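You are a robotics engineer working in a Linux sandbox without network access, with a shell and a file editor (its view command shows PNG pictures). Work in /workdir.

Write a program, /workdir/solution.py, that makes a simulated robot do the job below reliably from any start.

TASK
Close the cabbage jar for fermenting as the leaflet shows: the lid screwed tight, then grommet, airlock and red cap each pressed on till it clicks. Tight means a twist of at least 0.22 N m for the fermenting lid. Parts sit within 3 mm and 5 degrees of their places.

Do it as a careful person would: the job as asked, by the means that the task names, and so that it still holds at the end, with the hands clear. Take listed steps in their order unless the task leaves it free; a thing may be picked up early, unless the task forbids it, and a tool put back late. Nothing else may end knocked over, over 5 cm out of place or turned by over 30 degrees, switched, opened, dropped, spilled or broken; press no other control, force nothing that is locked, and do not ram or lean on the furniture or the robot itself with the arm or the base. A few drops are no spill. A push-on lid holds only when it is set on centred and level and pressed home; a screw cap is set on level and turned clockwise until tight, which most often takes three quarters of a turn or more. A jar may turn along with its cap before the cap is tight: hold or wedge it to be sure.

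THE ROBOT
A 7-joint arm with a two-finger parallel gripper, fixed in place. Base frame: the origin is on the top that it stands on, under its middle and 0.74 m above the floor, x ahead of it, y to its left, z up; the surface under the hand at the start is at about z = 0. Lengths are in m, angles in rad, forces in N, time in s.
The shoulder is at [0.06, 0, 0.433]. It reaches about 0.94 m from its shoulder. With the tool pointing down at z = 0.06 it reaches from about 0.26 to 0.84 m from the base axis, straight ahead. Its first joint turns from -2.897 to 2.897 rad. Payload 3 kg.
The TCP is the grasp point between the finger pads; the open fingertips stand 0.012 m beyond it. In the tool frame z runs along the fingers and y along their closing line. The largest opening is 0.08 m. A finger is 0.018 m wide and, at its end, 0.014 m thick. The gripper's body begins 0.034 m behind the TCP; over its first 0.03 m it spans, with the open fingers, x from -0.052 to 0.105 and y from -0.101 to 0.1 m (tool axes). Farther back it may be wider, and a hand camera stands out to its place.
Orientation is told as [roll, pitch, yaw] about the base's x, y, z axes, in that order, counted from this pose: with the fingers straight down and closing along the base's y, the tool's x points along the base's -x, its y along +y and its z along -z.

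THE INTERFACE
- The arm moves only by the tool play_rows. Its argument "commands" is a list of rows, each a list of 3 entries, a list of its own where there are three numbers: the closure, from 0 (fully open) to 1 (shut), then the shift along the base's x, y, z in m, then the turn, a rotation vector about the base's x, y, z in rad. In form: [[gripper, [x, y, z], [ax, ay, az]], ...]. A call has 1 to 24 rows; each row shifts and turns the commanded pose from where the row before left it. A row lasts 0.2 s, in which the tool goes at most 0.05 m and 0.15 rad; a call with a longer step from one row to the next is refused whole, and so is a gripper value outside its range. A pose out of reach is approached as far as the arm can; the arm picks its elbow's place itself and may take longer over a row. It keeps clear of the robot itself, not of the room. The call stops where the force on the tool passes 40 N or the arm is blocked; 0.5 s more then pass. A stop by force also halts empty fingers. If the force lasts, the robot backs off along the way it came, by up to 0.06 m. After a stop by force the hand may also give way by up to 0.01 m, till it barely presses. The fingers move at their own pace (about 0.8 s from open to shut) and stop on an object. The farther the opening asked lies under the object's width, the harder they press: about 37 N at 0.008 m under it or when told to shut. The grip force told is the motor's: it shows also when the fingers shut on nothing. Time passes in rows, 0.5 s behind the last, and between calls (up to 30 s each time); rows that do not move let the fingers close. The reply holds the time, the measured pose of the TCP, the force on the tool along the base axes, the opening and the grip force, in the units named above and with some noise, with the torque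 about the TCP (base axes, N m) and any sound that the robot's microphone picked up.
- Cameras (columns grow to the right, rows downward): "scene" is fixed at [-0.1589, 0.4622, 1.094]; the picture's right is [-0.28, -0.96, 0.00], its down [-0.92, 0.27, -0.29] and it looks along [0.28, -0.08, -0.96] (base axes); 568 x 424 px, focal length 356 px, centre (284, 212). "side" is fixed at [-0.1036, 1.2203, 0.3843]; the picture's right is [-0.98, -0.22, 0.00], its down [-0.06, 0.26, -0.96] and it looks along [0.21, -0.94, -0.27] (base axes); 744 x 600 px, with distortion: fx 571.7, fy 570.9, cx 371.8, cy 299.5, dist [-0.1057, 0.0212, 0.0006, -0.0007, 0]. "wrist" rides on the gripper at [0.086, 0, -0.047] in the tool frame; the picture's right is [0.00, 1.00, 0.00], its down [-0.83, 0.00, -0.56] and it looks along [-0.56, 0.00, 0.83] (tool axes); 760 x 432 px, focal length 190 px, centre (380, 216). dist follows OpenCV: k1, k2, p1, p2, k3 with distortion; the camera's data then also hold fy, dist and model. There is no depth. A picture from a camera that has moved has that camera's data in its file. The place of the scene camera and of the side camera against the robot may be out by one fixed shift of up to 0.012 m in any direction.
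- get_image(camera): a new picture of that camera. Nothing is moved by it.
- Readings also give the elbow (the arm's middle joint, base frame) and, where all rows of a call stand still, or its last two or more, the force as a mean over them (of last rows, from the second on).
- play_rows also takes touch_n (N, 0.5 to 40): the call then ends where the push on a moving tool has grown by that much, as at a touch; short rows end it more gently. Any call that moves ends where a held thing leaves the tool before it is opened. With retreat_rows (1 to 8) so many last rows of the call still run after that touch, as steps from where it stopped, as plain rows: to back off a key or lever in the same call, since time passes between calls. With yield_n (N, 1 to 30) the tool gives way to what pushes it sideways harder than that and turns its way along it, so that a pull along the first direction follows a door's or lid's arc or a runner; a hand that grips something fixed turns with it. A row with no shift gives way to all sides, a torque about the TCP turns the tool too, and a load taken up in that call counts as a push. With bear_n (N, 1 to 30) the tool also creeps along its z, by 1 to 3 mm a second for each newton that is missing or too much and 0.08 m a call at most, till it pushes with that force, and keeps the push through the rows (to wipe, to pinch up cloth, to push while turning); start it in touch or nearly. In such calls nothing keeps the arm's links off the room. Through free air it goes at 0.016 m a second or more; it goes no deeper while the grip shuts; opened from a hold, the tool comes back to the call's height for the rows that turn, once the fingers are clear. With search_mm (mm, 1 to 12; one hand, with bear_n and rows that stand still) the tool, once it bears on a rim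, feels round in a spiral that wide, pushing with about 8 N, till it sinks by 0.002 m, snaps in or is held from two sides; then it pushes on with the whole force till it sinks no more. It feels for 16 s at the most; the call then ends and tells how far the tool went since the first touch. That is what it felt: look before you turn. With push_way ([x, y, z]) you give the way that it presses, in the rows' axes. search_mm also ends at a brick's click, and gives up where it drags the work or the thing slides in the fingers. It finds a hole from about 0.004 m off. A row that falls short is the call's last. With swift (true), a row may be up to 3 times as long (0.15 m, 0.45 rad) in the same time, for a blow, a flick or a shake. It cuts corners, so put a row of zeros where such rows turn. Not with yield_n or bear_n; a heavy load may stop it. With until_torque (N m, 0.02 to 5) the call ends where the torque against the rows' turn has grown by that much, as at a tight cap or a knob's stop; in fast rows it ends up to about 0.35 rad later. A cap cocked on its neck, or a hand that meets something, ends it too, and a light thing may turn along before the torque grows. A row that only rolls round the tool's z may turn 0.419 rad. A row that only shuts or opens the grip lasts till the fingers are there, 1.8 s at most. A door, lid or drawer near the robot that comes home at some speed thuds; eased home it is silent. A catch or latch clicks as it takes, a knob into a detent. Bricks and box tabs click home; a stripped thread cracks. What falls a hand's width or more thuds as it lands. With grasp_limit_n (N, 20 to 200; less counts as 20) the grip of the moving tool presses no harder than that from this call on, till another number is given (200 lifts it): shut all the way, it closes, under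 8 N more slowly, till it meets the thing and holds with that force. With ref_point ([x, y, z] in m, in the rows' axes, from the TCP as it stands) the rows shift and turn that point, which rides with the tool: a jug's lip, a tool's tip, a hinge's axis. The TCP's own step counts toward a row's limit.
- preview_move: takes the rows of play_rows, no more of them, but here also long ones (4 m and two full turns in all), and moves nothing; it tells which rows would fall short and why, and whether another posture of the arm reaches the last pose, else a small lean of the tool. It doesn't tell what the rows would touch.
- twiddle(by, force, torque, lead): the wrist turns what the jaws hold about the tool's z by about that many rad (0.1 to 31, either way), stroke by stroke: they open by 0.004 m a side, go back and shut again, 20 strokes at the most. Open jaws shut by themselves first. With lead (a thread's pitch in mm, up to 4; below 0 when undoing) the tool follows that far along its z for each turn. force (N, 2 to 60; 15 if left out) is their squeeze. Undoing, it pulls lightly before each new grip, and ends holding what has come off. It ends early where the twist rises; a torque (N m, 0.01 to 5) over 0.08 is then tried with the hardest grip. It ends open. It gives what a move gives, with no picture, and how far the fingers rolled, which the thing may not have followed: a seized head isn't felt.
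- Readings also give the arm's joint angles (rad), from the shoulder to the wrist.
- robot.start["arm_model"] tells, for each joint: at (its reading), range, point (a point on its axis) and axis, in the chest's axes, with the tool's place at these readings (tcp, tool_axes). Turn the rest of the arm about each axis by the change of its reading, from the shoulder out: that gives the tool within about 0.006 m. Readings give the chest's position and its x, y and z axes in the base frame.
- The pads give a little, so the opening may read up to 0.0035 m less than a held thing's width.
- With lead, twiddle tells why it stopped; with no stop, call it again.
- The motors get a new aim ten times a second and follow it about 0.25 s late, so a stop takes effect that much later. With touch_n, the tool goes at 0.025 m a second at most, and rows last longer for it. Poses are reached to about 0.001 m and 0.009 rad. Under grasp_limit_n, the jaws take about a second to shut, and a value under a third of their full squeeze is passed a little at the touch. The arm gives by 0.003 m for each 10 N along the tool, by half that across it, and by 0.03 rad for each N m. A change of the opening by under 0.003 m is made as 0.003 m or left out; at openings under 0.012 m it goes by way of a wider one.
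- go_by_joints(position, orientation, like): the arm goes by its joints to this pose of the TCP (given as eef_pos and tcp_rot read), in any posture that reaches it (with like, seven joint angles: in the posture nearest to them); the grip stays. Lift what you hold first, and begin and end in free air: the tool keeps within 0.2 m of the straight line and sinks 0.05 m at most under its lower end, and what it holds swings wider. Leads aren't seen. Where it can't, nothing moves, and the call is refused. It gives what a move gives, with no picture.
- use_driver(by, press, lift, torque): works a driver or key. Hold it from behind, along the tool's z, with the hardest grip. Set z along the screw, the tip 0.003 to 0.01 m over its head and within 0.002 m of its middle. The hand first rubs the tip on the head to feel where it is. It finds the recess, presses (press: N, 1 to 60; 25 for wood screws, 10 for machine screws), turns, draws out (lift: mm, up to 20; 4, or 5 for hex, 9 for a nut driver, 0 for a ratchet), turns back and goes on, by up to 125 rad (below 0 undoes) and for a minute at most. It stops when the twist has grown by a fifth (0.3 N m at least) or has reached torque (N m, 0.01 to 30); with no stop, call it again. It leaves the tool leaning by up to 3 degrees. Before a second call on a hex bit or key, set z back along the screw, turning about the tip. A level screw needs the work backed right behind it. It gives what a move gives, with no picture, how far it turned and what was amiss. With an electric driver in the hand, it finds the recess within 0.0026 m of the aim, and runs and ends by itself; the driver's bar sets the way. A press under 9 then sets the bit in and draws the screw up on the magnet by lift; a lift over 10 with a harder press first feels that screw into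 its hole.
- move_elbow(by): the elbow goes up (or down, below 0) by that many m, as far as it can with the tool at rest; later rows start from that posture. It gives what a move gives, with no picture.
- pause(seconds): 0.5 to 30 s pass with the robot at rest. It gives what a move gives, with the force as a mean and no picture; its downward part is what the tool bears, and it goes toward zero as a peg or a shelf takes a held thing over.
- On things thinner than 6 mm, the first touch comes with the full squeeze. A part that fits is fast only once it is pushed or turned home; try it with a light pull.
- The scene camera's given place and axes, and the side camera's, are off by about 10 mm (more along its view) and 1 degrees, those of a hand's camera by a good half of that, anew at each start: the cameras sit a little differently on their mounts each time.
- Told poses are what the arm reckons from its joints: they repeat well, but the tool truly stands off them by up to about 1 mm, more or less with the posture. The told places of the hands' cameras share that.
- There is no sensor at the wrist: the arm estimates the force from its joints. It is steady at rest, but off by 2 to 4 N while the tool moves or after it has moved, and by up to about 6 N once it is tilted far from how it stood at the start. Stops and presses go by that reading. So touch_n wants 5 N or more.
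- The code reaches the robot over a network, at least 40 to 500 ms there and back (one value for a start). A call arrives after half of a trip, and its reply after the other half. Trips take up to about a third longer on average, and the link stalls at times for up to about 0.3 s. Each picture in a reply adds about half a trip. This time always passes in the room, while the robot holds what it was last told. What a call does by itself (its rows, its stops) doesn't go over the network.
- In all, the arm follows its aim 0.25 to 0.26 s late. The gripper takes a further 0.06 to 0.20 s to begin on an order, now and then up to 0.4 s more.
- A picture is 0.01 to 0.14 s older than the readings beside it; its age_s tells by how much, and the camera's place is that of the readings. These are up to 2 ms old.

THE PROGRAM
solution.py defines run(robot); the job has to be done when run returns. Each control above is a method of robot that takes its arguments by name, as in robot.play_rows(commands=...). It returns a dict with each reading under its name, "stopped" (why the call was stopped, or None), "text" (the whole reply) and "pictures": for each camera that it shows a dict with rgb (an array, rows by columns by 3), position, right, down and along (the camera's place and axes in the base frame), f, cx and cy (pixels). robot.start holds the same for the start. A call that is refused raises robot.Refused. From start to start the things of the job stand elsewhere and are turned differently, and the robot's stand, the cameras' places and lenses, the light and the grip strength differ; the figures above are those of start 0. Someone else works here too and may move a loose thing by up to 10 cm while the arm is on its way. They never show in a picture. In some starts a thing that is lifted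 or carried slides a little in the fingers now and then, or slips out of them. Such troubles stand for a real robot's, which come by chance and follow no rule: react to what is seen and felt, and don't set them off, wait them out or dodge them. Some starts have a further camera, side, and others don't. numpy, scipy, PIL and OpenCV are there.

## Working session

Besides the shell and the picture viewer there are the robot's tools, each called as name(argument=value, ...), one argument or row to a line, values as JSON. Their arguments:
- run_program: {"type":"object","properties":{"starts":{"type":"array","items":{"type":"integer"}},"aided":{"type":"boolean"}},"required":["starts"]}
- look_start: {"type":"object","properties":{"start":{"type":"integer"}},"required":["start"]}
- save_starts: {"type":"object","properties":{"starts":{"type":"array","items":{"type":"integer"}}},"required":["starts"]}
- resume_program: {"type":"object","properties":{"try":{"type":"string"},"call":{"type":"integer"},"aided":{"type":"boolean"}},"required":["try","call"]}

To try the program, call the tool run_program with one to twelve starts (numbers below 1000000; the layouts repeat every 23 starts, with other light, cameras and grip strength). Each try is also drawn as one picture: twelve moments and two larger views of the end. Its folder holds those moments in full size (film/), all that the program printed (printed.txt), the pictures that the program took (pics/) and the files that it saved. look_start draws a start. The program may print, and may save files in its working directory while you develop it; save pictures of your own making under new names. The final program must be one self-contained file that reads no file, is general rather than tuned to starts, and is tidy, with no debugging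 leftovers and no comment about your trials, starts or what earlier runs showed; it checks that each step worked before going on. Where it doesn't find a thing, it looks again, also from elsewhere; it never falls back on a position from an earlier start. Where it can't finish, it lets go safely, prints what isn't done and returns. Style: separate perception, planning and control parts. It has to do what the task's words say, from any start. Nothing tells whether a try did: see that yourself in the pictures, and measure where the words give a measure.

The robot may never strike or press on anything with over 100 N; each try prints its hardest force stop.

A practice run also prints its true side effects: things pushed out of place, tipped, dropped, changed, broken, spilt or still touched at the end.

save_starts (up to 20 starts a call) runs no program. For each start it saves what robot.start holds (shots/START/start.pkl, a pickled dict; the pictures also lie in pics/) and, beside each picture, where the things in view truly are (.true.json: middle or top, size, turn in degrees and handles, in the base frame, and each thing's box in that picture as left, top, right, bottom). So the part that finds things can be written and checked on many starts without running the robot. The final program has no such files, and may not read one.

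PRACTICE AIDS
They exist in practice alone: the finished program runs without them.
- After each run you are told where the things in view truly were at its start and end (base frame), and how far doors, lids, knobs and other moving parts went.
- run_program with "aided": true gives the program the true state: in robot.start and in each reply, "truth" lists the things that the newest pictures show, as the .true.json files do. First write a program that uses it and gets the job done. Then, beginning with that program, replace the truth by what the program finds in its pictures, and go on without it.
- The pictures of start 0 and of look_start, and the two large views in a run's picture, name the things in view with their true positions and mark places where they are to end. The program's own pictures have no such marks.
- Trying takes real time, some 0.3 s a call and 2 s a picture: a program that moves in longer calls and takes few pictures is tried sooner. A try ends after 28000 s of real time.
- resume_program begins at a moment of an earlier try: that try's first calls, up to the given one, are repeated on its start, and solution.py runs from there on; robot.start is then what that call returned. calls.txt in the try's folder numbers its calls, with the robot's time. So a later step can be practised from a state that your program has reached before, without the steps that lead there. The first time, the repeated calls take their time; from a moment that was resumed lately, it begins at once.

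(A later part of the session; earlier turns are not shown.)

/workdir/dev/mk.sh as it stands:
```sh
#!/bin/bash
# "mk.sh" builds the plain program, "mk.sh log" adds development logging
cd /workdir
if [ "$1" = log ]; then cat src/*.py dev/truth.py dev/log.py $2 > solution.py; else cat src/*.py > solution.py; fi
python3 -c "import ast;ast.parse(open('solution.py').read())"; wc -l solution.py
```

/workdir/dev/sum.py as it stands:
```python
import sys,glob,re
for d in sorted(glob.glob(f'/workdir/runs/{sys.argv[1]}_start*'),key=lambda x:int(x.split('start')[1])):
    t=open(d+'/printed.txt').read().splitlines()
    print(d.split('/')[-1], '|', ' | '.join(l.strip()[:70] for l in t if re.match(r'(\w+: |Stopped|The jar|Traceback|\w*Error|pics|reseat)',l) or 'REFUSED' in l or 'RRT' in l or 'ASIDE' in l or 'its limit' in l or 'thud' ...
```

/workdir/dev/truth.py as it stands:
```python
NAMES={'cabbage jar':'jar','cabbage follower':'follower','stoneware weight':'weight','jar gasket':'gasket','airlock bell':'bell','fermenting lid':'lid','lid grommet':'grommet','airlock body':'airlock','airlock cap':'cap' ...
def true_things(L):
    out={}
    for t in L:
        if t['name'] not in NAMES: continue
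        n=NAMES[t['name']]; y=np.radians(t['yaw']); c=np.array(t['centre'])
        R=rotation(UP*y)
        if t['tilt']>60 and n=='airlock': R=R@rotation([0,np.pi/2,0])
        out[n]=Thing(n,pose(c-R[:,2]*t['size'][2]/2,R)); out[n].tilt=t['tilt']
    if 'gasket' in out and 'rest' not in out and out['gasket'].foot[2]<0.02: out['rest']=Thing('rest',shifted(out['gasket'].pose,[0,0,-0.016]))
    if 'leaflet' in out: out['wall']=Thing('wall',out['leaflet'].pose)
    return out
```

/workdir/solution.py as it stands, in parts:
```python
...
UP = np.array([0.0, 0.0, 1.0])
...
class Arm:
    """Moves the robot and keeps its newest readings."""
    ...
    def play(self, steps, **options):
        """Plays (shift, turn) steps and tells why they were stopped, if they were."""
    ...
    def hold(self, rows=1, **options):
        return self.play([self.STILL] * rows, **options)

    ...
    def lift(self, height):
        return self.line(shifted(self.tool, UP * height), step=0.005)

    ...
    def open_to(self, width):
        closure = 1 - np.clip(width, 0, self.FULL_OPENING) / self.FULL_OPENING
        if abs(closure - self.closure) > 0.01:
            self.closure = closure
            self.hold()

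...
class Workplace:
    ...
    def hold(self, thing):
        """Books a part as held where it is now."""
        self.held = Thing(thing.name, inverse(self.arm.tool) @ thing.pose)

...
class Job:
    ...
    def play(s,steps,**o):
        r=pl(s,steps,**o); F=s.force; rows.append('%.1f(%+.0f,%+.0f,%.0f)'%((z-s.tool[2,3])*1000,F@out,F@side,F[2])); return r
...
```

run_program(
  starts=[47,48,49,79,82,62,63,64,65,89,67,68],
  aided=true,
)

```text
start 47: the program ran to its end; ended at 941 s after 485 calls; force stops 0; side effects: none; picture: runs/060_start47/film.png
truly, at the start (base frame, m): cabbage jar middle [0.384, 0.254, 0.075], turned 30.0 degrees; cabbage follower middle [0.68, 0.282, 0.023], turned -153.0 degrees; stoneware weight middle [0.711, 0.521, 0.014], turned -83.0 degrees; jar gasket middle [0.768, 0.095, 0.018], turned -128.0 degrees; airlock bell middle [0.329, -0.219, 0.018], turned -61.0 degrees; fermenting lid middle [0.497, -0.05, 0.019], turned -173.0 degrees; lid grommet middle [0.3, -0.158, 0.009], turned 38.0 degrees; airlock body middle [0.575, 0.158, 0.018], turned -15.0 degrees; airlock cap middle [0.427, -0.173, 0.006], turned -139.0 degrees; airlock block middle [0.318, 0.021, 0.012], turned -135.0 degrees
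truly, at the end (base frame, m): cabbage jar middle [0.383, 0.253, 0.075], turned 17.0 degrees; cabbage follower middle [0.383, 0.252, 0.115], turned -146.0 degrees; stoneware weight middle [0.383, 0.252, 0.111], turned 22.0 degrees; jar gasket middle [0.383, 0.252, 0.132], turned 127.0 degrees; airlock bell middle [0.384, 0.254, 0.208], turned -51.0 degrees; fermenting lid middle [0.383, 0.253, 0.153], turned 168.0 degrees; lid grommet middle [0.383, 0.253, 0.171], turned 108.0 degrees; airlock body middle [0.383, 0.253, 0.201], turned 41.0 degrees; airlock cap middle [0.383, 0.253, 0.239], turned 91.0 degrees; airlock block middle [0.318, 0.021, 0.012], turned -135.0 degrees
 0.8 -0. ] tilt 0/0 w 0.0412
  pic 66 stack airlock conf [0.7] moved [0.1 0.3 0. ] err [0.3 0.1 1. ] tilt 0/0
let_go t 891.8 [0.383  0.2521 0.2502]
inspect cap t 895.1 [0.383  0.2519 0.278 ]
  pic 68 fit cap 1 conf 0.83 moved [ 0.8 -0.4 -2. ] err [ 1.1 -0.3 -2. ] tilt 0/0 w 0.0800
press_home cap t 906.3 [0.3832 0.2535 0.3048]
   HEARD snap t 924.5 [0.3834, 0.2532, 0.2566] [0.1, -1.3, 0.8]
   stop t 924.5 [0.3834, 0.2532, 0.2566] [0.1, -1.3, 0.8] stopped in row 9: the force on the tool changed by as much as was aske
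The jar is closed.
withdraw t 926.6 [0.383  0.2536 0.287 ]
pics 68 calls 417
                                                                                                                                                                                                                                                                                                                                                                                                                                                                                                                                                                                                                                                                                                                                                                                                                                                                                                                                                                                                                                                                                                                                                                                                                                                                                                                                                                                                                                                                                                                                                                                                                                                                                                                                                                                                                                                                                                                                                                            .

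start 48: the program ran to its end; ended at 1157 s after 635 calls; force stops 0; side effects: none; picture: runs/060_start48/film.png
truly, at the start (base frame, m): cabbage jar middle [0.416, -0.09, 0.075], turned 156.0 degrees; cabbage follower middle [0.578, 0.126, 0.023], turned 92.0 degrees; stoneware weight middle [0.196, 0.075, 0.014], turned -142.0 degrees; jar gasket middle [0.34, 0.185, 0.018], turned -61.0 degrees; airlock bell middle [0.699, -0.471, 0.018], turned 60.0 degrees; fermenting lid middle [0.714, -0.143, 0.019], turned -30.0 degrees; lid grommet middle [0.67, -0.371, 0.009], turned 143.0 degrees; airlock body middle [0.829, -0.305, 0.018], turned -45.0 degrees; airlock cap middle [0.621, -0.052, 0.006], turned -153.0 degrees
truly, at the end (base frame, m): cabbage jar middle [0.415, -0.089, 0.075], turned 152.0 degrees; cabbage follower middle [0.415, -0.089, 0.115], turned 8.0 degrees; stoneware weight middle [0.416, -0.089, 0.111], turned 151.0 degrees; jar gasket middle [0.415, -0.089, 0.132], turned -43.0 degrees; airlock bell middle [0.416, -0.091, 0.208], turned -91.0 degrees; fermenting lid middle [0.415, -0.089, 0.153], turned 104.0 degrees; lid grommet middle [0.415, -0.089, 0.171], turned 98.0 degrees; airlock body middle [0.415, -0.089, 0.201], turned 6.0 degrees; airlock cap middle [0.415, -0.089, 0.239], turned 137.0 degrees
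 pic 102 stack airlock conf [0.68] moved [-0.  -0.3  0. ] err [-0.  -0.4  1. ] tilt 0/0
let_go t 1116.9 [ 0.4151 -0.09    0.2491]
inspect cap t 1120.0 [ 0.4151 -0.0905  0.2769]
  pic 104 fit cap 1 conf 0.62 moved [ 0.2 -0.6 -0.9] err [ 0.2 -1.  -0.9] tilt 3/0 w 0.0800
press_home cap t 1130.4 [ 0.4149 -0.0891  0.305 ]
   HEARD snap t 1142.1 [0.415, -0.0894, 0.2571] [-0.6, -0.1, 4.9]
   stop t 1142.1 [0.415, -0.0894, 0.2571] [-0.6, -0.1, 4.9] stopped in row 7: the force on the tool changed by as much as was aske
The jar is closed.
withdraw t 1144.3 [ 0.4157 -0.0893  0.2871]
pics 104 calls 531
                                                                                                                                                                                                                                                                                                                                                                                                                                                                                                                                                                                                                                                                                                                                                                                                                                                                                                                                                                                                                                                                                                                                                                                                                                                                                                                                                                                                                                                                                                                                                                                                                                                                                                                                                                                                                                                                          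                                                                                                  .

start 49: the program ran to its end; ended at 987 s after 591 calls; force stops 0; side effects: none; picture: runs/060_start49/film.png
truly, at the start (base frame, m): cabbage jar middle [0.681, 0.118, 0.075], turned -72.0 degrees; cabbage follower middle [0.537, 0.405, 0.023], turned 116.0 degrees; stoneware weight middle [0.715, 0.531, 0.014], turned 38.0 degrees; jar gasket middle [0.774, 0.381, 0.018], turned -140.0 degrees; airlock bell middle [0.459, 0.191, 0.018], turned -114.0 degrees; fermenting lid middle [0.49, 0.021, 0.019], turned -134.0 degrees; lid grommet middle [0.446, 0.319, 0.009], turned -89.0 degrees; airlock body middle [0.195, 0.122, 0.018], turned -79.0 degrees; airlock cap middle [0.358, -0.115, 0.006], turned 122.0 degrees; airlock block middle [0.318, 0.092, 0.012], turned -135.0 degrees
truly, at the end (base frame, m): cabbage jar middle [0.681, 0.118, 0.075], turned -75.0 degrees; cabbage follower middle [0.681, 0.118, 0.115], turned 142.0 degrees; stoneware weight middle [0.68, 0.119, 0.111], turned -88.0 degrees; jar gasket middle [0.681, 0.118, 0.132], turned -12.0 degrees; airlock bell middle [0.681, 0.118, 0.208], turned -166.0 degrees; fermenting lid middle [0.681, 0.118, 0.153], turned -37.0 degrees; lid grommet middle [0.681, 0.118, 0.171], turned -101.0 degrees; airlock body middle [0.681, 0.118, 0.201], turned -17.0 degrees; airlock cap middle [0.682, 0.119, 0.239], turned 122.0 degrees; airlock block middle [0.318, 0.092, 0.012], turned -135.0 degrees
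0.3] tilt 0/0 w 0.0404
  pic 84 stack airlock conf [0.81] moved [-0.  -0.2  0. ] err [0.6 0.4 1. ] tilt 0/0
let_go t 947.8 [0.6818 0.1184 0.2498]
inspect cap t 950.8 [0.6819 0.1181 0.277 ]
  pic 86 fit cap 1 conf 0.85 moved [-0.2  0.7 -0.6] err [ 0.4  0.2 -0.6] tilt 1/0 w 0.0796
press_home cap t 960.3 [0.6814 0.118  0.3048]
   HEARD snap t 976.1 [0.6822, 0.1183, 0.2572] [-1.9, -1.3, 2.2]
   stop t 976.1 [0.6822, 0.1183, 0.2572] [-1.9, -1.3, 2.2] stopped in row 9: the force on the tool changed by as much as was aske
The jar is closed.
withdraw t 978.2 [0.682  0.1186 0.2868]
pics 86 calls 505
                                                                                                                                                                                                                                                                                                                                                                                                                                                                                                                                                                                                                                                                                                                                                                                                                                                                                                                                                                                                                                                                                                                                                                                                                                                                                                                                                                                                                                                                                                                                                                                                                                                                                                                                                                                                                                                                          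                                                                                                  .

start 79: the program ran to its end; ended at 1039 s after 528 calls; force stops 0; side effects: none; picture: runs/060_start79/film.png
truly, at the start (base frame, m): cabbage jar middle [0.403, -0.139, 0.075], turned 86.0 degrees; cabbage follower middle [0.417, 0.119, 0.023], turned 19.0 degrees; stoneware weight middle [0.174, -0.209, 0.014], turned -97.0 degrees; jar gasket middle [0.204, 0.167, 0.018], turned 20.0 degrees; airlock bell middle [0.842, -0.157, 0.018], turned 144.0 degrees; fermenting lid middle [0.64, 0.07, 0.019], turned 0.0 degrees; lid grommet middle [0.887, -0.053, 0.009], turned -141.0 degrees; airlock body middle [0.587, -0.148, 0.018], turned -24.0 degrees; airlock cap middle [0.789, 0.048, 0.006], turned 120.0 degrees; gasket rest middle [0.204, 0.167, 0.008], turned 20.0 degrees
truly, at the end (base frame, m): cabbage jar middle [0.403, -0.139, 0.075], turned 84.0 degrees; cabbage follower middle [0.403, -0.14, 0.115], turned -43.0 degrees; stoneware weight middle [0.403, -0.14, 0.111], turned 120.0 degrees; jar gasket middle [0.402, -0.14, 0.132], turned -2.0 degrees; airlock bell middle [0.402, -0.139, 0.208], turned -45.0 degrees; fermenting lid middle [0.403, -0.139, 0.153], turned 18.0 degrees; lid grommet middle [0.403, -0.139, 0.171], turned 19.0 degrees; airlock body middle [0.403, -0.139, 0.201], turned -22.0 degrees; airlock cap middle [0.403, -0.139, 0.239], turned 139.0 degrees
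09
  pic 78 stack airlock conf [0.81] moved [-0.2 -0.3  0. ] err [-1.  -0.3  1. ] tilt 0/0
let_go t 996.9 [ 0.4026 -0.139   0.2508]
inspect cap t 1000.3 [ 0.4024 -0.1392  0.2782]
  pic 80 fit cap 1 conf 0.81 moved [-0.3  0.  -0.7] err [-1.3 -0.3 -0.7] tilt 1/0 w 0.0800
press_home cap t 1019.1 [ 0.4015 -0.139   0.3047]
   HEARD snap t 1028.6 [0.4023, -0.1393, 0.2568] [-2.0, 0.2, 0.8]
   stop t 1028.6 [0.4023, -0.1393, 0.2568] [-2.0, 0.2, 0.8] stopped in row 8: the force on the tool changed by as much as was aske
The jar is closed.
withdraw t 1030.7 [ 0.4021 -0.1393  0.2868]
pics 80 calls 448
                                                                                                                                                                                                                                                                                                                                                                                                                                                                                                                                                                                                                                                                                                                                                                                                                                                                                                                                                                                                                                                                                                                                                                                                                                                                                                                                                                                                                                                                                                                                                                                                                                                                                                                                                                                                                                                                          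                                                                                                  .

start 82: the program ran to its end; ended at 940 s after 529 calls; force stops 0; side effects: none; picture: runs/060_start82/film.png
truly, at the start (base frame, m): cabbage jar middle [0.509, -0.013, 0.075], turned 128.0 degrees; cabbage follower middle [0.369, 0.239, 0.023], turned -166.0 degrees; stoneware weight middle [0.585, 0.309, 0.014], turned -52.0 degrees; jar gasket middle [0.736, 0.075, 0.018], turned -111.0 degrees; airlock bell middle [0.378, -0.046, 0.018], turned -130.0 degrees; fermenting lid middle [0.375, -0.219, 0.019], turned -135.0 degrees; lid grommet middle [0.217, -0.312, 0.009], turned -16.0 degrees; airlock body middle [0.241, -0.048, 0.018], turned 49.0 degrees; airlock cap middle [0.23, -0.228, 0.006], turned -44.0 degrees; sauerkraut leaflet middle [0.487, -0.396, 0.133], turned -129.0 degrees; airlock block middle [0.247, -0.12, 0.012], turned -135.0 degrees
truly, at the end (base frame, m): cabbage jar middle [0.509, -0.013, 0.075], turned 126.0 degrees; cabbage follower middle [0.509, -0.013, 0.115], turned 102.0 degrees; stoneware weight middle [0.509, -0.013, 0.111], turned 66.0 degrees; jar gasket middle [0.509, -0.012, 0.132], turned 79.0 degrees; airlock bell middle [0.507, -0.013, 0.208], turned 0.0 degrees; fermenting lid middle [0.509, -0.013, 0.153], turned -177.0 degrees; lid grommet middle [0.509, -0.013, 0.171], turned -57.0 degrees; airlock body middle [0.509, -0.013, 0.201], turned -62.0 degrees; airlock cap middle [0.51, -0.013, 0.238], turned 6.0 degrees; airlock block middle [0.247, -0.12, 0.012], turned -135.0 degrees
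 0.0409
  pic 73 stack airlock conf [0.65] moved [-0.2 -0.1  0. ] err [-0.5 -0.4  1. ] tilt 0/0
let_go t 889.4 [ 0.5095 -0.0126  0.2517]
inspect cap t 892.5 [ 0.5085 -0.0129  0.2783]
  pic 75 fit cap 1 conf 0.81 moved [ 0.3  0.2 -0. ] err [-0.1 -0.2  1. ] tilt 1/0 w 0.0801
press_home cap t 913.3 [ 0.5084 -0.0139  0.3046]
   HEARD snap t 927.5 [0.5088, -0.0133, 0.2571] [0.1, -1.1, 4.1]
   stop t 927.5 [0.5088, -0.0133, 0.2571] [0.1, -1.1, 4.1] stopped in row 8: the force on the tool changed by as much as was aske
The jar is closed.
withdraw t 929.7 [ 0.5081 -0.0136  0.287 ]
pics 75 calls 454
                                                                                                                                                                                                                                                                                                                                                                                                                                                                                                                                                                                                                                                                                                                                                                                                                                                                                                                                                                                                                                                                                                                                                                                                                                                                                                                                                                                                                                                                                                                                                                                                                                                                                                                                                                                                                                                                          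                                                                                                  .

start 62: the program ran to its end; ended at 936 s after 560 calls; force stops 0; side effects: none; picture: runs/060_start62/film.png
truly, at the start (base frame, m): cabbage jar middle [0.343, -0.195, 0.075], turned -14.0 degrees; cabbage follower middle [0.261, 0.049, 0.023], turned -170.0 degrees; stoneware weight middle [0.204, 0.201, 0.014], turned 27.0 degrees; jar gasket middle [0.545, 0.02, 0.018], turned -124.0 degrees; airlock bell middle [0.24, -0.548, 0.018], turned 114.0 degrees; fermenting lid middle [0.32, -0.435, 0.019], turned 101.0 degrees; lid grommet middle [0.208, -0.247, 0.009], turned 110.0 degrees; airlock body middle [0.187, -0.56, 0.018], turned 2.0 degrees; airlock cap middle [0.489, -0.538, 0.006], turned -121.0 degrees; airlock block middle [0.184, -0.425, 0.012], turned -93.0 degrees
truly, at the end (base frame, m): cabbage jar middle [0.342, -0.193, 0.075], turned -21.0 degrees; cabbage follower middle [0.342, -0.193, 0.115], turned 156.0 degrees; stoneware weight middle [0.342, -0.194, 0.111], turned 16.0 degrees; jar gasket middle [0.342, -0.192, 0.132], turned 33.0 degrees; airlock bell middle [0.34, -0.191, 0.208], turned 153.0 degrees; fermenting lid middle [0.342, -0.193, 0.153], turned -55.0 degrees; lid grommet middle [0.342, -0.193, 0.171], turned -168.0 degrees; airlock body middle [0.342, -0.193, 0.201], turned -169.0 degrees; airlock cap middle [0.342, -0.193, 0.237], turned 70.0 degrees
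937  0.2507]
inspect cap t 881.8 [ 0.3412 -0.1934  0.2784]
  pic 77 fit cap 1 conf 0.82 moved [ 0.1 -0.3 -0.5] err [ 0.3  0.1 -0.5] tilt 2/0 w 0.0799
press_home cap t 898.3 [ 0.3421 -0.1925  0.3049]
   stop t 910.8 [0.3424, -0.1925, 0.2566] [1.0, -0.5, 3.0] stopped in row 8: the force on the tool changed by as much as was aske
   HEARD snap t 918.5 [0.3423, -0.1924, 0.2553] [-1.4, 1.2, 9.9]
   press 0.0(+1,+0,3) 0.0(+1,+0,5) 0.1(+1,-1,6) 0.1(+1,-1,7) 0.2(+0,+1,8) 1.3(-2,+0,10) 1.2(-2,+1,5) 0.3(-0,+1,2) catches 3
The jar is closed.
withdraw t 923.1 [ 0.3421 -0.1927  0.2867]
pics 77 calls 483
                                                                                                                                                                                                                                                                                                                                                                                                                                                                                                                                                                                                                                                                                                                                                                                                                                                                                                                                                                                                                                                                                                                                                                                                                                                                                                                                                                                                                                                                                                                                                                                                                                                                                                                                                                                                                                                                          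                                                                                                  .

start 63: the program ran to its end; ended at 1037 s after 606 calls; force stops 0; side effects: none; picture: runs/060_start63/film.png
truly, at the start (base frame, m): cabbage jar middle [0.429, -0.361, 0.075], turned 61.0 degrees; cabbage follower middle [0.119, -0.214, 0.023], turned 66.0 degrees; stoneware weight middle [0.276, 0.079, 0.014], turned -121.0 degrees; jar gasket middle [0.449, -0.117, 0.018], turned -65.0 degrees; airlock bell middle [0.371, -0.75, 0.018], turned -100.0 degrees; fermenting lid middle [0.365, -0.599, 0.019], turned -85.0 degrees; lid grommet middle [0.217, -0.352, 0.009], turned -7.0 degrees; airlock body middle [0.18, -0.44, 0.018], turned 43.0 degrees; airlock cap middle [0.136, -0.652, 0.006], turned 8.0 degrees; airlock block middle [0.15, -0.487, 0.012], turned -59.0 degrees
truly, at the end (base frame, m): cabbage jar middle [0.428, -0.361, 0.075], turned 56.0 degrees; cabbage follower middle [0.428, -0.361, 0.115], turned 92.0 degrees; stoneware weight middle [0.429, -0.361, 0.111], turned 69.0 degrees; jar gasket middle [0.428, -0.361, 0.132], turned 23.0 degrees; airlock bell middle [0.427, -0.36, 0.208], turned 109.0 degrees; fermenting lid middle [0.428, -0.361, 0.153], turned -121.0 degrees; lid grommet middle [0.428, -0.361, 0.171], turned -178.0 degrees; airlock body middle [0.428, -0.361, 0.201], turned 43.0 degrees; airlock cap middle [0.428, -0.361, 0.237], turned 98.0 degrees; gasket rest middle [0.449, -0.117, 0.008], turned -65.0 degrees
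2  0.2793]
  pic 86 fit cap 1 conf 0.84 moved [-0.1  0.9 -0.4] err [ 0.6  0.9 -0.4] tilt 1/0 w 0.0795
press_home cap t 1002.7 [ 0.4284 -0.3612  0.305 ]
   stop t 1013.7 [0.4289, -0.3615, 0.2568] [0.8, 1.1, -0.2] stopped in row 8: the force on the tool changed by as much as was aske
   HEARD snap t 1025.3 [0.4292, -0.3617, 0.2556] [-0.9, -0.7, 10.1]
   press 0.0(-0,+1,-0) 0.1(-0,+1,1) 0.2(+1,+0,3) 0.2(+1,+1,3) 0.3(+0,+2,6) 0.4(+0,+0,8) 0.4(+1,+0,8) 0.4(+1,+1,10) 1.2(-0,-1,10) 1.1(-1,-1,4) 0.1(-0,-1,-1) catches 3
The jar is closed.
withdraw t 1029.8 [ 0.4289 -0.3612  0.2867]
pics 86 calls 520
                                                                                                                                                                                                                                                                                                                                                                                                                                                                                                                                                                                                                                                                                                                                                                                                                                                                                                                                                                                                                                                                                                                                                                                                                                                                                                                                                                                                                                                                                                                                                                                                                                                                                                                                                                                                                                                                          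                                                                                                  .

start 64: the program ran to its end; ended at 707 s after 423 calls; force stops 0; side effects: none; picture: runs/060_start64/film.png
truly, at the start (base frame, m): cabbage jar middle [0.353, -0.09, 0.075], turned 144.0 degrees; cabbage follower middle [0.565, 0.129, 0.023], turned -103.0 degrees; stoneware weight middle [0.473, 0.311, 0.014], turned -81.0 degrees; jar gasket middle [0.691, -0.084, 0.018], turned -166.0 degrees; airlock bell middle [0.028, -0.218, 0.018], turned -110.0 degrees; fermenting lid middle [0.281, -0.303, 0.019], turned 110.0 degrees; lid grommet middle [0.459, -0.227, 0.009], turned 1.0 degrees; airlock body middle [0.326, 0.128, 0.018], turned 148.0 degrees; airlock cap middle [0.067, -0.322, 0.006], turned -3.0 degrees; sauerkraut leaflet middle [0.399, -0.51, 0.133], turned -130.0 degrees; airlock block middle [0.177, -0.191, 0.012], turned -135.0 degrees; gasket rest middle [0.691, -0.084, 0.008], turned -166.0 degrees
truly, at the end (base frame, m): cabbage jar middle [0.352, -0.09, 0.075], turned 142.0 degrees; cabbage follower middle [0.353, -0.089, 0.115], turned -136.0 degrees; stoneware weight middle [0.353, -0.09, 0.111], turned -144.0 degrees; jar gasket middle [0.353, -0.089, 0.132], turned -128.0 degrees; airlock bell middle [0.353, -0.09, 0.208], turned -30.0 degrees; fermenting lid middle [0.352, -0.09, 0.153], turned -42.0 degrees; lid grommet middle [0.352, -0.09, 0.171], turned 3.0 degrees; airlock body middle [0.352, -0.09, 0.201], turned -14.0 degrees; airlock cap middle [0.352, -0.089, 0.239], turned 68.0 degrees; airlock block middle [0.177, -0.191, 0.012], turned -135.0 degrees
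 w 0.0412
  pic 57 stack airlock conf [0.71] moved [-0.3  0.4  0. ] err [ 1.4 -0.3  1. ] tilt 0/0
let_go t 675.2 [ 0.3556 -0.0913  0.2521]
inspect cap t 678.2 [ 0.3557 -0.0907  0.28  ]
  pic 59 fit cap 1 conf 0.86 moved [-0.4  0.2 -0.4] err [ 1.1 -0.1 -0.4] tilt 2/0 w 0.0800
press_home cap t 687.8 [ 0.3533 -0.09    0.3047]
   HEARD snap t 695.8 [0.3537, -0.091, 0.257] [-0.7, -0.4, 1.0]
   stop t 695.8 [0.3537, -0.091, 0.257] [-0.7, -0.4, 1.0] stopped in row 8: the force on the tool changed by as much as was aske
The jar is closed.
withdraw t 697.9 [ 0.3535 -0.0908  0.2865]
pics 59 calls 364
                                                                                                                                                                                                                                                                                                                                                                                                                                                                                                                                                                                                                                                                                                                                                                                                                                                                                                                                                                                                                                                                                                                                                                                                                                                                                                                                                                                                                                                                                                                                                                                                                                                                                                                                                                                                                                                                          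                                                                                                  .

start 65: the program ran to its end; ended at 830 s after 520 calls; force stops 0; side effects: none; picture: runs/060_start65/film.png
truly, at the start (base frame, m): cabbage jar middle [0.315, 0.313, 0.075], turned -93.0 degrees; cabbage follower middle [0.116, 0.279, 0.023], turned 26.0 degrees; stoneware weight middle [0.186, 0.509, 0.014], turned 169.0 degrees; jar gasket middle [0.359, 0.58, 0.018], turned -70.0 degrees; airlock bell middle [0.479, -0.129, 0.018], turned -89.0 degrees; fermenting lid middle [0.504, 0.355, 0.019], turned 87.0 degrees; lid grommet middle [0.484, -0.029, 0.009], turned -43.0 degrees; airlock body middle [0.327, 0.143, 0.018], turned 9.0 degrees; airlock cap middle [0.46, -0.062, 0.006], turned 99.0 degrees; gasket rest middle [0.359, 0.58, 0.008], turned -70.0 degrees; airlock block middle [0.232, 0.088, 0.012], turned -110.0 degrees
truly, at the end (base frame, m): cabbage jar middle [0.314, 0.313, 0.075], turned -97.0 degrees; cabbage follower middle [0.314, 0.314, 0.115], turned -9.0 degrees; stoneware weight middle [0.313, 0.314, 0.111], turned -155.0 degrees; jar gasket middle [0.315, 0.314, 0.132], turned -115.0 degrees; airlock bell middle [0.314, 0.313, 0.208], turned 91.0 degrees; fermenting lid middle [0.314, 0.313, 0.153], turned -177.0 degrees; lid grommet middle [0.314, 0.313, 0.171], turned 38.0 degrees; airlock body middle [0.314, 0.313, 0.201], turned 177.0 degrees; airlock cap middle [0.314, 0.313, 0.237], turned 29.0 degrees; airlock block middle [0.232, 0.088, 0.012], turned -110.0 degrees
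 [0.3149 0.3135 0.2505]
inspect cap t 780.2 [0.3148 0.3136 0.2781]
  pic 68 fit cap 1 conf 0.84 moved [ 0.1  0.2 -1.5] err [-1.2  0.1 -1.5] tilt 2/0 w 0.0800
press_home cap t 797.0 [0.3141 0.3129 0.3047]
   stop t 810.5 [0.3135, 0.3128, 0.2566] [0.1, 0.4, 2.3] stopped in row 7: the force on the tool changed by as much as was aske
   HEARD snap t 817.8 [0.3136, 0.3132, 0.2553] [-1.0, -0.5, 8.1]
   press 0.0(+0,+0,2) 0.1(+0,+0,4) 0.2(+1,+1,6) 0.2(+1,+0,6) 0.3(+1,+1,8) 1.3(-1,+0,8) 1.2(+1,+1,3) 0.3(+0,+0,-0) catches 3
The jar is closed.
withdraw t 822.3 [0.3134 0.313  0.2869]
pics 68 calls 452
                                                                                                                                                                                                                                                                                                                                                                                                                                                                                                                                                                                                                                                                                                                                                                                                                                                                                                                                                                                                                                                                                                                                                                                                                                                                                                                                                                                                                                                                                                                                                                                                                                                                                                                                                                                                                                                                          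                                                                                                  .

start 89: the program ran to its end; ended at 1039 s after 595 calls; force stops 0; side effects: none; picture: runs/060_start89/film.png
truly, at the start (base frame, m): cabbage jar middle [0.384, 0.086, 0.075], turned -84.0 degrees; cabbage follower middle [0.232, 0.268, 0.023], turned -147.0 degrees; stoneware weight middle [0.238, 0.512, 0.014], turned -165.0 degrees; jar gasket middle [0.444, 0.363, 0.018], turned -51.0 degrees; airlock bell middle [0.249, -0.266, 0.018], turned -43.0 degrees; fermenting lid middle [0.402, -0.11, 0.019], turned -124.0 degrees; lid grommet middle [0.36, -0.256, 0.009], turned -103.0 degrees; airlock body middle [0.244, 0.103, 0.018], turned -162.0 degrees; airlock cap middle [0.395, -0.325, 0.006], turned 140.0 degrees
truly, at the end (base frame, m): cabbage jar middle [0.382, 0.086, 0.075], turned -89.0 degrees; cabbage follower middle [0.382, 0.086, 0.115], turned 168.0 degrees; stoneware weight middle [0.381, 0.085, 0.111], turned 134.0 degrees; jar gasket middle [0.381, 0.087, 0.132], turned 48.0 degrees; airlock bell middle [0.38, 0.087, 0.208], turned 26.0 degrees; fermenting lid middle [0.382, 0.086, 0.153], turned 91.0 degrees; lid grommet middle [0.382, 0.086, 0.171], turned 100.0 degrees; airlock body middle [0.382, 0.086, 0.201], turned 26.0 degrees; airlock cap middle [0.382, 0.086, 0.239], turned -157.0 degrees; airlock block middle [0.26, -0.11, 0.012], turned -90.0 degrees
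1] tilt 0/0 w 0.0407
  pic 82 stack airlock conf [0.8] moved [ 0.1 -0.1  0. ] err [-0.1  0.4  1. ] tilt 0/0
let_go t 989.8 [0.3819 0.0858 0.2521]
inspect cap t 993.0 [0.3816 0.0856 0.2792]
  pic 84 fit cap 1 conf 0.81 moved [-0.4 -0.3 -3.1] err [-0.5  0.1 -3.1] tilt 0/0 w 0.0796
press_home cap t 1010.0 [0.3819 0.0861 0.3052]
   HEARD snap t 1023.2 [0.3826, 0.0864, 0.2565] [1.1, 0.6, 1.6]
   stop t 1023.2 [0.3826, 0.0864, 0.2565] [1.1, 0.6, 1.6] stopped in row 9: the force on the tool changed by as much as was aske
The jar is closed.
withdraw t 1025.1 [0.3819 0.0857 0.2859]
pics 84 calls 511
                                                                                                                                                                                                                                                                                                                                                                                                                                                                                                                                                                                                                                                                                                                                                                                                                                                                                                                                                                                                                                                                                                                                                                                                                                                                                                                                                                                                                                                                                                                                                                                                                                                                                                                                                                                                                                                                          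                                                                                                  .

start 67: the program ran to its end; ended at 805 s after 490 calls; force stops 0; side effects: none; picture: runs/060_start67/film.png
truly, at the start (base frame, m): cabbage jar middle [0.12, 0.424, 0.075], turned 45.0 degrees; cabbage follower middle [0.34, 0.545, 0.023], turned 152.0 degrees; stoneware weight middle [0.107, 0.779, 0.014], turned -63.0 degrees; jar gasket middle [0.338, 0.778, 0.018], turned -74.0 degrees; airlock bell middle [0.369, 0.012, 0.018], turned -138.0 degrees; fermenting lid middle [0.37, 0.26, 0.019], turned -90.0 degrees; lid grommet middle [0.268, 0.109, 0.009], turned -78.0 degrees; airlock body middle [0.278, 0.399, 0.018], turned 73.0 degrees; airlock cap middle [0.343, 0.128, 0.006], turned 89.0 degrees; sauerkraut leaflet middle [0.596, 0.109, 0.133], turned -84.0 degrees; airlock block middle [0.21, 0.24, 0.012], turned -90.0 degrees
truly, at the end (base frame, m): cabbage jar middle [0.12, 0.423, 0.075], turned 42.0 degrees; cabbage follower middle [0.12, 0.424, 0.115], turned -91.0 degrees; stoneware weight middle [0.119, 0.423, 0.111], turned -77.0 degrees; jar gasket middle [0.12, 0.423, 0.132], turned 56.0 degrees; airlock bell middle [0.121, 0.423, 0.208], turned -58.0 degrees; fermenting lid middle [0.12, 0.423, 0.153], turned -146.0 degrees; lid grommet middle [0.12, 0.423, 0.171], turned -33.0 degrees; airlock body middle [0.12, 0.423, 0.201], turned -105.0 degrees; airlock cap middle [0.12, 0.423, 0.237], turned -81.0 degrees; airlock block middle [0.21, 0.24, 0.012], turned -90.0 degrees
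t cap t 759.6 [0.1214 0.4237 0.2792]
  pic 66 fit cap 1 conf 0.80 moved [-0.1 -0.1 -0.7] err [ 0.1  0.2 -0.7] tilt 1/0 w 0.0800
press_home cap t 768.9 [0.1204 0.4233 0.3051]
   stop t 781.2 [0.1197, 0.4237, 0.2569] [-1.5, -1.4, 0.9] stopped in row 9: the force on the tool changed by as much as was aske
   HEARD snap t 790.8 [0.1198, 0.4234, 0.2554] [0.0, -1.5, 9.9]
   press 0.0(-2,+1,1) 0.1(-2,+1,3) 0.2(-2,+1,5) 0.2(-2,+1,5) 0.3(-2,+1,7) 0.4(-2,+0,10) 0.4(-2,+1,10) 1.5(-1,-0,10) 1.4(-1,+1,5) 0.3(-1,-0,-0) catches 3
The jar is closed.
withdraw t 795.0 [0.1197 0.4232 0.2868]
pics 66 calls 423
                                                                                                                                                                                                                                                                                                                                                                                                                                                                                                                                                                                                                                                                                                                                                                                                                                                                                                                                                                                                                                                                                                                                                                                                                                                                                                                                                                                                                                                                                                                                                                                                                                                                                                                                                                                                                                                                          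                                                                                                  .

start 68: the program ran to its end; ended at 817 s after 514 calls; force stops 0; side effects: none; picture: runs/060_start68/film.png
truly, at the start (base frame, m): cabbage jar middle [0.318, 0.411, 0.075], turned 141.0 degrees; cabbage follower middle [0.17, 0.616, 0.023], turned 3.0 degrees; stoneware weight middle [0.125, 0.786, 0.014], turned 39.0 degrees; jar gasket middle [0.331, 0.691, 0.018], turned -93.0 degrees; airlock bell middle [0.184, 0.395, 0.018], turned 24.0 degrees; fermenting lid middle [0.289, 0.176, 0.019], turned -6.0 degrees; lid grommet middle [0.289, -0.029, 0.009], turned -55.0 degrees; airlock body middle [0.08, 0.394, 0.018], turned -138.0 degrees; airlock cap middle [0.313, 0.042, 0.006], turned 154.0 degrees; gasket rest middle [0.331, 0.691, 0.008], turned -93.0 degrees
truly, at the end (base frame, m): cabbage jar middle [0.317, 0.412, 0.075], turned 132.0 degrees; cabbage follower middle [0.318, 0.411, 0.115], turned 54.0 degrees; stoneware weight middle [0.318, 0.411, 0.111], turned 2.0 degrees; jar gasket middle [0.318, 0.411, 0.132], turned 31.0 degrees; airlock bell middle [0.319, 0.412, 0.208], turned -138.0 degrees; fermenting lid middle [0.317, 0.412, 0.153], turned 17.0 degrees; lid grommet middle [0.317, 0.412, 0.171], turned 15.0 degrees; airlock body middle [0.317, 0.412, 0.201], turned 46.0 degrees; airlock cap middle [0.317, 0.412, 0.237], turned -156.0 degrees; airlock block middle [0.16, 0.19, 0.012], turned -90.0 degrees
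6 [0.319  0.4138 0.2813]
  pic 67 fit cap 1 conf 0.84 moved [-0.2 -0.6  0.7] err [ 0.8 -0.4  0.7] tilt 2/0 w 0.0800
press_home cap t 778.8 [0.3179 0.4119 0.3052]
   stop t 793.2 [0.3186, 0.4126, 0.2573] [-0.7, 0.0, 0.6] stopped in row 7: the force on the tool changed by as much as was aske
   HEARD snap t 803.7 [0.3185, 0.4124, 0.2558] [-1.9, -1.5, 10.5]
   press 0.0(-0,+1,1) 0.1(-0,-0,2) 0.2(-1,-0,4) 0.2(-1,-0,4) 0.2(+0,+1,5) 0.4(-2,+0,8) 0.4(-1,+1,9) 0.5(-1,+1,9) 1.5(-2,+1,10) 1.4(+0,+0,3) 0.3(-1,+1,-1) catches 3
The jar is closed.
withdraw t 808.0 [0.318  0.4123 0.2876]
pics 67 calls 447
                                                                                                                                                                                                                                                                                                                                                                                                                                                                                                                                                                                                                                                                                                                                                                                                                                                                                                                                                                                                                                                                                                                                                                                                                                                                                                                                                                                                                                                                                                                                                                                                                                                                                                                                                                                                                                                                          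                                                                                                  .
```

```bash
cd /workdir; python3 dev/sum.py 060 | cut -c1-520; ls src; head -c 300 solution.py
```

```text
060_start47 | The jar is closed. | pics 68 calls 417
060_start48 | weight: it is not in the hand | airlock: it is not where it was | airlock: it has slipped out of the fingers | The jar is closed. | pics 104 calls 531
060_start49 | bell: it has slipped out of the fingers | The jar is closed. | pics 86 calls 505
060_start62 | The jar is closed. | pics 77 calls 483
060_start63 | The jar is closed. | pics 86 calls 520
060_start64 | The jar is closed. | pics 59 calls 364
060_start65 | ASIDE [-0.011  0.028  0.   ] | The jar is closed. | pics 68 calls 452
060_start67 | airlock: it is not where it was | REFUSED [ 0.3   0.46  0.3   2.81  0.86 -0.18  1.65] [-0.03 -0.52  0.57 | The jar is closed. | pics 66 calls 423
060_start68 | lid: it is not in the hand | The jar is closed. | pics 67 calls 447
060_start79 | RRT [[0.59, 0.23, 0.58], [0.35, 0.31, 0.42]] | ASIDE [0.03 0.   0.  ] | The jar is closed. | pics 80 calls 448
060_start82 | airlock: the hand met something on its way down | The jar is closed. | pics 75 calls 454
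060_start89 | grommet: it is not in the hand | HEARD thud t 556.0 [0.47, -0.1427, 0.1629] [0.5, 0.1, -0.9] | grommet: it has slipped out of the fingers | The jar is closed. | pics 84 calls 511
a_geometry.py
a_world.py
b1_view.py
b2_find.py
b3_fit.py
b4_scene.py
c_kin.py
c_plan.py
c_tasks.py
c_views.py
d_arm.py
e_job.py
"""Closes the cabbage jar as its leaflet shows.

Order of assembly: follower, weight, gasket, lid, grommet, airlock, bell, red cap.
The file has five parts: geometry, perception, planning, control and the job itself.
Poses are 4 x 4 matrices in the base frame; lengths are in metres.
"""
from context
```

```bash
cd /workdir && ls dev; for r in 058_start54 060_start47 060_start68 060_start79; do echo $r; sed -n '/screw_lid/,/take grommet/p' runs/$r/printed.txt | cut -c1-170; done; grep -rh "twist" runs/00*/printed.txt runs/01*/printed.txt | cut -c1-330 | head -12
```

```text
base.py
cal
cal0.py
cal1.py
cal2.py
d6.npy
e1.py
e2.py
ev.py
ev1.py
f2.py
f3.py
f4.py
f5.py
feas.py
hand.py
leaf.png
lib.py
log.py
m0.png
m1.png
m2.png
m3.png
mk.sh
mont.py
o1.txt
o2.txt
ov.py
par.sh
ph.py
ph2.py
pics.sh
plate.py
press.py
probe_a.py
probe_cap.py
probe_drop.py
probe_fall.py
probe_g.py
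probe_hop.py
probe_pop.py
probe_pry.py
probe_pull.py
probe_screw.py
probe_search.py
probe_tw.py
prof.py
prof2.py
room.py
show.py
show_log.sh
src_029
sub.py
sum.py
summ.py
sv.py
t1.py
t2.py
t3.py
t4.py
t5.py
t6.py
t7.py
t8.py
t9.py
t_flip.py
t_kin.py
t_w.py
truth.py
v.png
v1.png
v2.png
058_start54
screw_lid t 373.2 [0.3119 0.2104 0.2369]
   stop t 388.3 [0.312, 0.211, 0.1741] [1.5, 0.2, 0.4] stopped in row 12: the force on the tool changed by as much as was ask
   stop t 412.8 [0.3127, 0.2111, 0.1701] [1.5, -0.7, -0.8] stopped in row 6: the force on the tool changed by as much as was aske
   stop t 449.0 [0.3124, 0.2107, 0.1705] [1.1, 0.0, -0.4] the twist at the wrist rose to the torque asked for
   stop t 451.1 [0.3122, 0.2107, 0.1681] [1.8, -0.4, -0.1] stopped in row 5: the force on the tool changed by as much as was aske
   stop t 484.6 [0.3119, 0.2107, 0.1724] [1.7, 0.4, -0.3] the twist at the wrist rose to the torque asked for
   stop t 487.0 [0.3119, 0.2104, 0.1682] [0.9, -0.1, 0.4] stopped in row 7: the force on the tool changed by as much as was aske
press_home lid t 490.3 [0.3118 0.2106 0.201 ]
take grommet t 490.3 [0.3118 0.2106 0.201 ]
060_start47
screw_lid t 447.9 [0.3836 0.254  0.237 ]
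   stop t 462.4 [0.3835, 0.2535, 0.1741] [0.9, -1.1, 0.2] stopped in row 12: the force on the tool changed by as much as was ask
   stop t 487.3 [0.3833, 0.2536, 0.1701] [0.3, -1.4, 0.8] stopped in row 6: the force on the tool changed by as much as was aske
   stop t 517.3 [0.3835, 0.2544, 0.1704] [-0.7, -1.0, -0.4] the twist at the wrist rose to the torque asked for
   stop t 519.2 [0.3834, 0.2545, 0.168] [-0.3, -0.8, 0.6] stopped in row 5: the force on the tool changed by as much as was aske
   stop t 561.1 [0.3831, 0.2527, 0.1723] [0.8, 0.0, 0.2] the twist at the wrist rose to the torque asked for
   stop t 563.1 [0.383, 0.2528, 0.168] [-0.2, 0.8, 0.7] stopped in row 6: the force on the tool changed by as much as was aske
press_home lid t 566.2 [0.3825 0.2521 0.2006]
take grommet t 566.2 [0.3825 0.2521 0.2006]
060_start68
screw_lid t 375.9 [0.3176 0.4108 0.2372]
   stop t 388.9 [0.3186, 0.411, 0.1744] [-0.7, 0.2, 0.8] stopped in row 3: the force on the tool changed by as much as was aske
   stop t 421.1 [0.3188, 0.4115, 0.1707] [-1.2, 0.1, 0.9] stopped in row 6: the force on the tool changed by as much as was aske
   stop t 466.5 [0.3177, 0.4123, 0.1702] [-0.5, 0.3, -1.3] the twist at the wrist rose to the torque asked for
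   stop t 468.3 [0.3179, 0.4124, 0.1685] [-0.4, 0.9, -1.2] stopped in row 6: the force on the tool changed by as much as was aske
   stop t 483.1 [0.3175, 0.4116, 0.1715] [-0.5, -0.2, -0.1] the twist at the wrist rose to the torque asked for
   stop t 485.0 [0.3175, 0.4116, 0.1685] [1.2, -0.9, 0.4] stopped in row 7: the force on the tool changed by as much as was aske
press_home lid t 487.5 [0.3179 0.4117 0.201 ]
take grommet t 487.5 [0.3179 0.4117 0.201 ]
060_start79
screw_lid t 569.5 [ 0.4023 -0.142   0.2375]
   stop t 577.1 [0.402, -0.1393, 0.1739] [-2.0, 1.2, -0.4] stopped in row 12: the force on the tool changed by as much as was ask
   stop t 611.1 [0.4023, -0.1393, 0.1699] [-2.1, -0.4, 1.1] stopped in row 6: the force on the tool changed by as much as was aske
   stop t 630.5 [0.4028, -0.1393, 0.171] [-0.8, -1.2, -0.3] the twist at the wrist rose to the torque asked for
   stop t 632.3 [0.4028, -0.1395, 0.1679] [-1.2, -0.3, 1.2] stopped in row 5: the force on the tool changed by as much as was aske
   stop t 655.9 [0.4024, -0.1392, 0.1706] [-0.3, 0.2, 0.5] the twist at the wrist rose to the torque asked for
   stop t 657.7 [0.4027, -0.1393, 0.1681] [-0.6, 0.4, 1.0] stopped in row 5: the force on the tool changed by as much as was aske
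press_home lid t 660.9 [ 0.4021 -0.1397  0.2009]
take grommet t 660.9 [ 0.4021 -0.1397  0.2009]
```

```bash
cd /workdir && cat dev/probe_tw.py dev/probe_screw.py; grep -rl "twid\|twist" runs/*/printed.txt | head -20 | tr '\n' ' '; for f in $(grep -rl "rolled" runs/*/printed.txt | head -3); do echo $f; grep -h "rolled\|torque" $f | cut -c1-260 | head -14; done
```

```text
def run(robot):
    np.set_printoptions(precision=3,suppress=True,linewidth=200)
    arm=Arm(robot); K=Kinematics(robot.start); K.high=K.high+[0,0,0,0.025,0,0,0]
    j=np.array([0.3535,-0.0898,0]); b=bearing_of(j-K.shoulder)
    print('at',arm.tool[:3,3],arm.joints)
    arm.open_to(0.058)
    for z in (0.237,):
        goal=leaning_tool([j[0],j[1],z],b); q,m=K.natural([goal]); print('want',q[0],m)
        for jj in np.linspace(arm.joints,q[0],3)[1:]:
            print(arm.swing(jj,K.forward(jj)[0]),arm.tool[:3,3],arm.joints)
    for z in (0.22,0.204,0.19):
        arm.line(leaning_tool([j[0],j[1],z],b),step=0.004); arm.settle(leaning_tool([j[0],j[1],z],b)); print(arm.tool[:3,3],arm.joints)
    arm.feel_down(leaning_tool([j[0],j[1],0.16],b)); print(arm.tool[:3,3],arm.joints)
    arm.lift(0.003)
    for k in range(3):
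        r=arm.twist(2*np.pi); print(r,arm.tool[:3,3],arm.joints,arm.reply['stopped'])
    arm.lift(0.03)
def run(robot):
    arm=Arm(robot); Z=np.zeros(3)
    def T():
        o=robot.get_image(camera='wrist'); t={NAMES.get(t['name']):t for t in o['truth']}
        return [(k,t[k]['centre'],t[k]['yaw']) for k in ('jar','lid') if k in t]
    def rep(tag): r=arm.reply; print(tag,r['clock'],r['eef_pos'],r['tcp_rot'][2],r['contact_force'],(r['stopped'] or '')[:50],r.get('heard') or '',np.round(arm.joints,2),r.get('fingers rolled'),r.get('strokes'),r['gripper_width'])
    arm.lift(0.002); rep('start')
    for by in (0.5,1.0,1.5,1.5,1.0,3.0,1.5,1.5):
        r=robot.twiddle(by=by,force=15,torque=0.4,lead=4); arm._note(r); rep('twiddle %s'%by)
    print(T())
runs/041_start8/printed.txt runs/042_start8/printed.txt runs/046_start11/printed.txt runs/046_start12/printed.txt runs/046_start13/printed.txt runs/048_start14/printed.txt runs/048_start15/printed.txt runs/048_start17/printed.txt runs/048_start19/printed.txt runs/048_start20/printed.txt runs/048_start22/printed.txt runs/054_start1/printed.txt runs/054_start13/printed.txt runs/054_start3/printed.txt runs/055_start18/printed.txt runs/056_start1/printed.txt runs/056_start13/printed.txt runs/056_start15/printed.txt runs/056_start16/printed.txt runs/056_start18/printed.txt runs/041_start8/printed.txt
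twiddle 427.2 [0.3144, 0.2107, 0.1697] 0.766 [0.8, 0.6, -0.1] [0.0, 0.07, 0.04] the twist at the wrist rose to the torque asked fo  [ 0.57  0.06  0.11  2.93 -0.04  0.14 -0.04]
wrist_torque: [0.0, 0.07, 0.04]
fingers rolled: 9.355
stopped: the twist at the wrist rose to the torque asked
```

```bash
cd /workdir && grep -n " 56[13]\.1 s" runs/060_start47/calls.txt; cat > /tmp/probe_tq.py <<'E'
def run(robot):
    arm=Arm(robot); Z=np.zeros(3)
    def T():
        t={}
        for c in ('wrist','scene'):
            o=robot.get_image(camera=c); t.update({NAMES.get(x['name']):x for x in o['truth']})
        return [(k,t[k]['yaw']) for k in ('jar','lid') if k in t]
    arm.lift(0.003); arm.open_to(0.0); arm.hold(3); print('grip',arm.opening,arm.reply['finger_force'],T())
    for way,n in ((-1,10),(1,14)):
        for k in range(n):
            arm.play([(Z,UP*way*0.012)]+[arm.STILL]*3)
            print(way,k,'yaw %.3f'%arm.reply['tcp_rot'][2],'torque',arm.reply['wrist_torque'][2],T() if k%3==2 or k==n-1 else '')
E
cat src/*.py dev/truth.py /tmp/probe_tq.py > solution.py
```

```text
256:256 561.1 s twiddle
257:257 563.1 s play_rows
```

resume_program(
  try="060_start47",
  call=257,
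  aided=true,
)

```text
start 47: the program ran to its end; ended at 619 s after 47 calls; force stops 0; side effects: kraut lid is still touched; picture: runs/061_start47/film.png
truly, at the start (base frame, m): cabbage jar middle [0.384, 0.254, 0.075], turned 30.0 degrees; cabbage follower middle [0.68, 0.282, 0.023], turned -153.0 degrees; stoneware weight middle [0.711, 0.521, 0.014], turned -83.0 degrees; jar gasket middle [0.768, 0.095, 0.018], turned -128.0 degrees; airlock bell middle [0.329, -0.219, 0.018], turned -61.0 degrees; fermenting lid middle [0.497, -0.05, 0.019], turned -173.0 degrees; lid grommet middle [0.3, -0.158, 0.009], turned 38.0 degrees; airlock body middle [0.575, 0.158, 0.018], turned -15.0 degrees; airlock cap middle [0.427, -0.173, 0.006], turned -139.0 degrees; airlock block middle [0.318, 0.021, 0.012], turned -135.0 degrees
truly, at the end (base frame, m): cabbage jar middle [0.383, 0.253, 0.075], turned 17.0 degrees; cabbage follower middle [0.383, 0.252, 0.115], turned -146.0 degrees; stoneware weight middle [0.383, 0.252, 0.111], turned 22.0 degrees; jar gasket middle [0.383, 0.252, 0.132], turned 127.0 degrees; airlock bell middle [0.329, -0.219, 0.018], turned -61.0 degrees; fermenting lid middle [0.383, 0.253, 0.153], turned 176.0 degrees; lid grommet middle [0.3, -0.158, 0.009], turned 38.0 degrees; airlock body middle [0.575, 0.158, 0.018], turned -15.0 degrees; airlock cap middle [0.427, -0.173, 0.006], turned -139.0 degrees; airlock block middle [0.318, 0.021, 0.012], turned -135.0 degrees; gasket rest middle [0.768, 0.095, 0.008], turned -128.0 degrees
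grip 0.038 44.5 [('jar', 17.0), ('lid', 168.0)]
-1 0 yaw 2.000 torque 0.61 
-1 1 yaw 1.996 torque 0.8 
-1 2 yaw 1.981 torque 0.78 [('jar', 17.0), ('lid', 168.0)]
-1 3 yaw 1.974 torque 0.72 
-1 4 yaw 1.955 torque 0.62 
-1 5 yaw 1.946 torque 0.62 [('jar', 17.0), ('lid', 168.0)]
-1 6 yaw 1.932 torque 0.49 
-1 7 yaw 1.923 torque 0.6 
-1 8 yaw 1.904 torque 0.46 [('jar', 17.0), ('lid', 168.0)]
-1 9 yaw 1.892 torque 0.47 [('jar', 17.0), ('lid', 168.0)]
1 0 yaw 1.890 torque -0.01 
1 1 yaw 1.892 torque -0.28 
1 2 yaw 1.899 torque -0.32 [('jar', 17.0), ('lid', 168.0)]
1 3 yaw 1.909 torque -0.3 
1 4 yaw 1.927 torque -0.25 
1 5 yaw 1.939 torque -0.34 [('jar', 17.0), ('lid', 170.0)]
1 6 yaw 1.946 torque -0.24 
1 7 yaw 1.958 torque -0.33 
1 8 yaw 1.974 torque -0.26 [('jar', 17.0), ('lid', 172.0)]
1 9 yaw 1.988 torque -0.21 
1 10 yaw 1.995 torque -0.26 
1 11 yaw 2.011 torque -0.38 [('jar', 17.0), ('lid', 174.0)]
1 12 yaw 2.019 torque -0.29 
1 13 yaw 2.037 torque -0.3 [('jar', 17.0), ('lid', 176.0)]
```

```bash
cd /workdir && cat > /tmp/lint.py <<'E'
import ast,re,collections
src=open('/workdir/solution.py').read(); t=ast.parse(src)
names=collections.Counter(re.findall(r'[A-Za-z_]\w*',src))
defs=set()
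for n in ast.walk(t):
    if isinstance(n,(ast.FunctionDef,ast.ClassDef)): defs.add(n.name)
    if isinstance(n,ast.Name) and isinstance(n.ctx,ast.Store): defs.add(n.id)
    if isinstance(n,ast.Attribute) and isinstance(n.ctx,ast.Store): defs.add(n.attr)
    if isinstance(n,ast.alias): defs.add(n.asname or n.name)
print('once:',[d for d in defs if names[d]<2])
for f in ast.walk(t):
    if isinstance(f,ast.FunctionDef):
        used={n.id for n in ast.walk(f) if isinstance(n,ast.Name) and isinstance(n.ctx,ast.Load)}
        st={n.id for n in ast.walk(f) if isinstance(n,ast.Name) and isinstance(n.ctx,ast.Store)}|{a.arg for a in f.args.args}
        un=[x for x in st-used if x not in('_','self')]
        if un: print('unused in',f.name,un)
for i,l in enumerate(src.splitlines(),1):
    if len(l)>120: print(i,len(l),l.strip()[:130])
print('no docstring:',[f.name for f in ast.walk(t) if isinstance(f,(ast.FunctionDef,ast.ClassDef)) and not ast.get_docstring(f) and f.end_lineno-f.lineno>5])
print('blank runs',[m.start() for m in re.finditer(r'\n{4,}',src)], 'tight defs',re.findall(r'[^\n]\n\n?(?:def|class) \w+',src))
E
dev/mk.sh; python3 /tmp/lint.py; python3 -m pyflakes solution.py 2>&1 | head -3
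```

```text
1956 solution.py
once: []
unused in evidence ['weight', 'total']
505 121 found = steps[1:-1][best[1]] + 0.25 * (before - after)[best] / np.minimum((before - 2 * middle + after)[best], -1e-6)
1581 122 bearing = bearing_of(sum((thing.foot for thing in self.things.values() if thing.name in TUBES), heading(0) / 100))
no docstring: ['Thing', 'thing_distance', 'hull_of', 'run', '__init__', '_feasible', '__init__', '__init__', 'assemble', 'set_on_jar']
blank runs [] tight defs [')\nclass Thing', '=\n\nclass Camera', 's\nclass Match', '=\n\nclass Kinematics', ')\nclass Move', ')\nclass Handling', ')\nclass Hold', '=\n\nclass Setback', '=\n\nclass Workplace']
python3.13: No module named pyflakes
```

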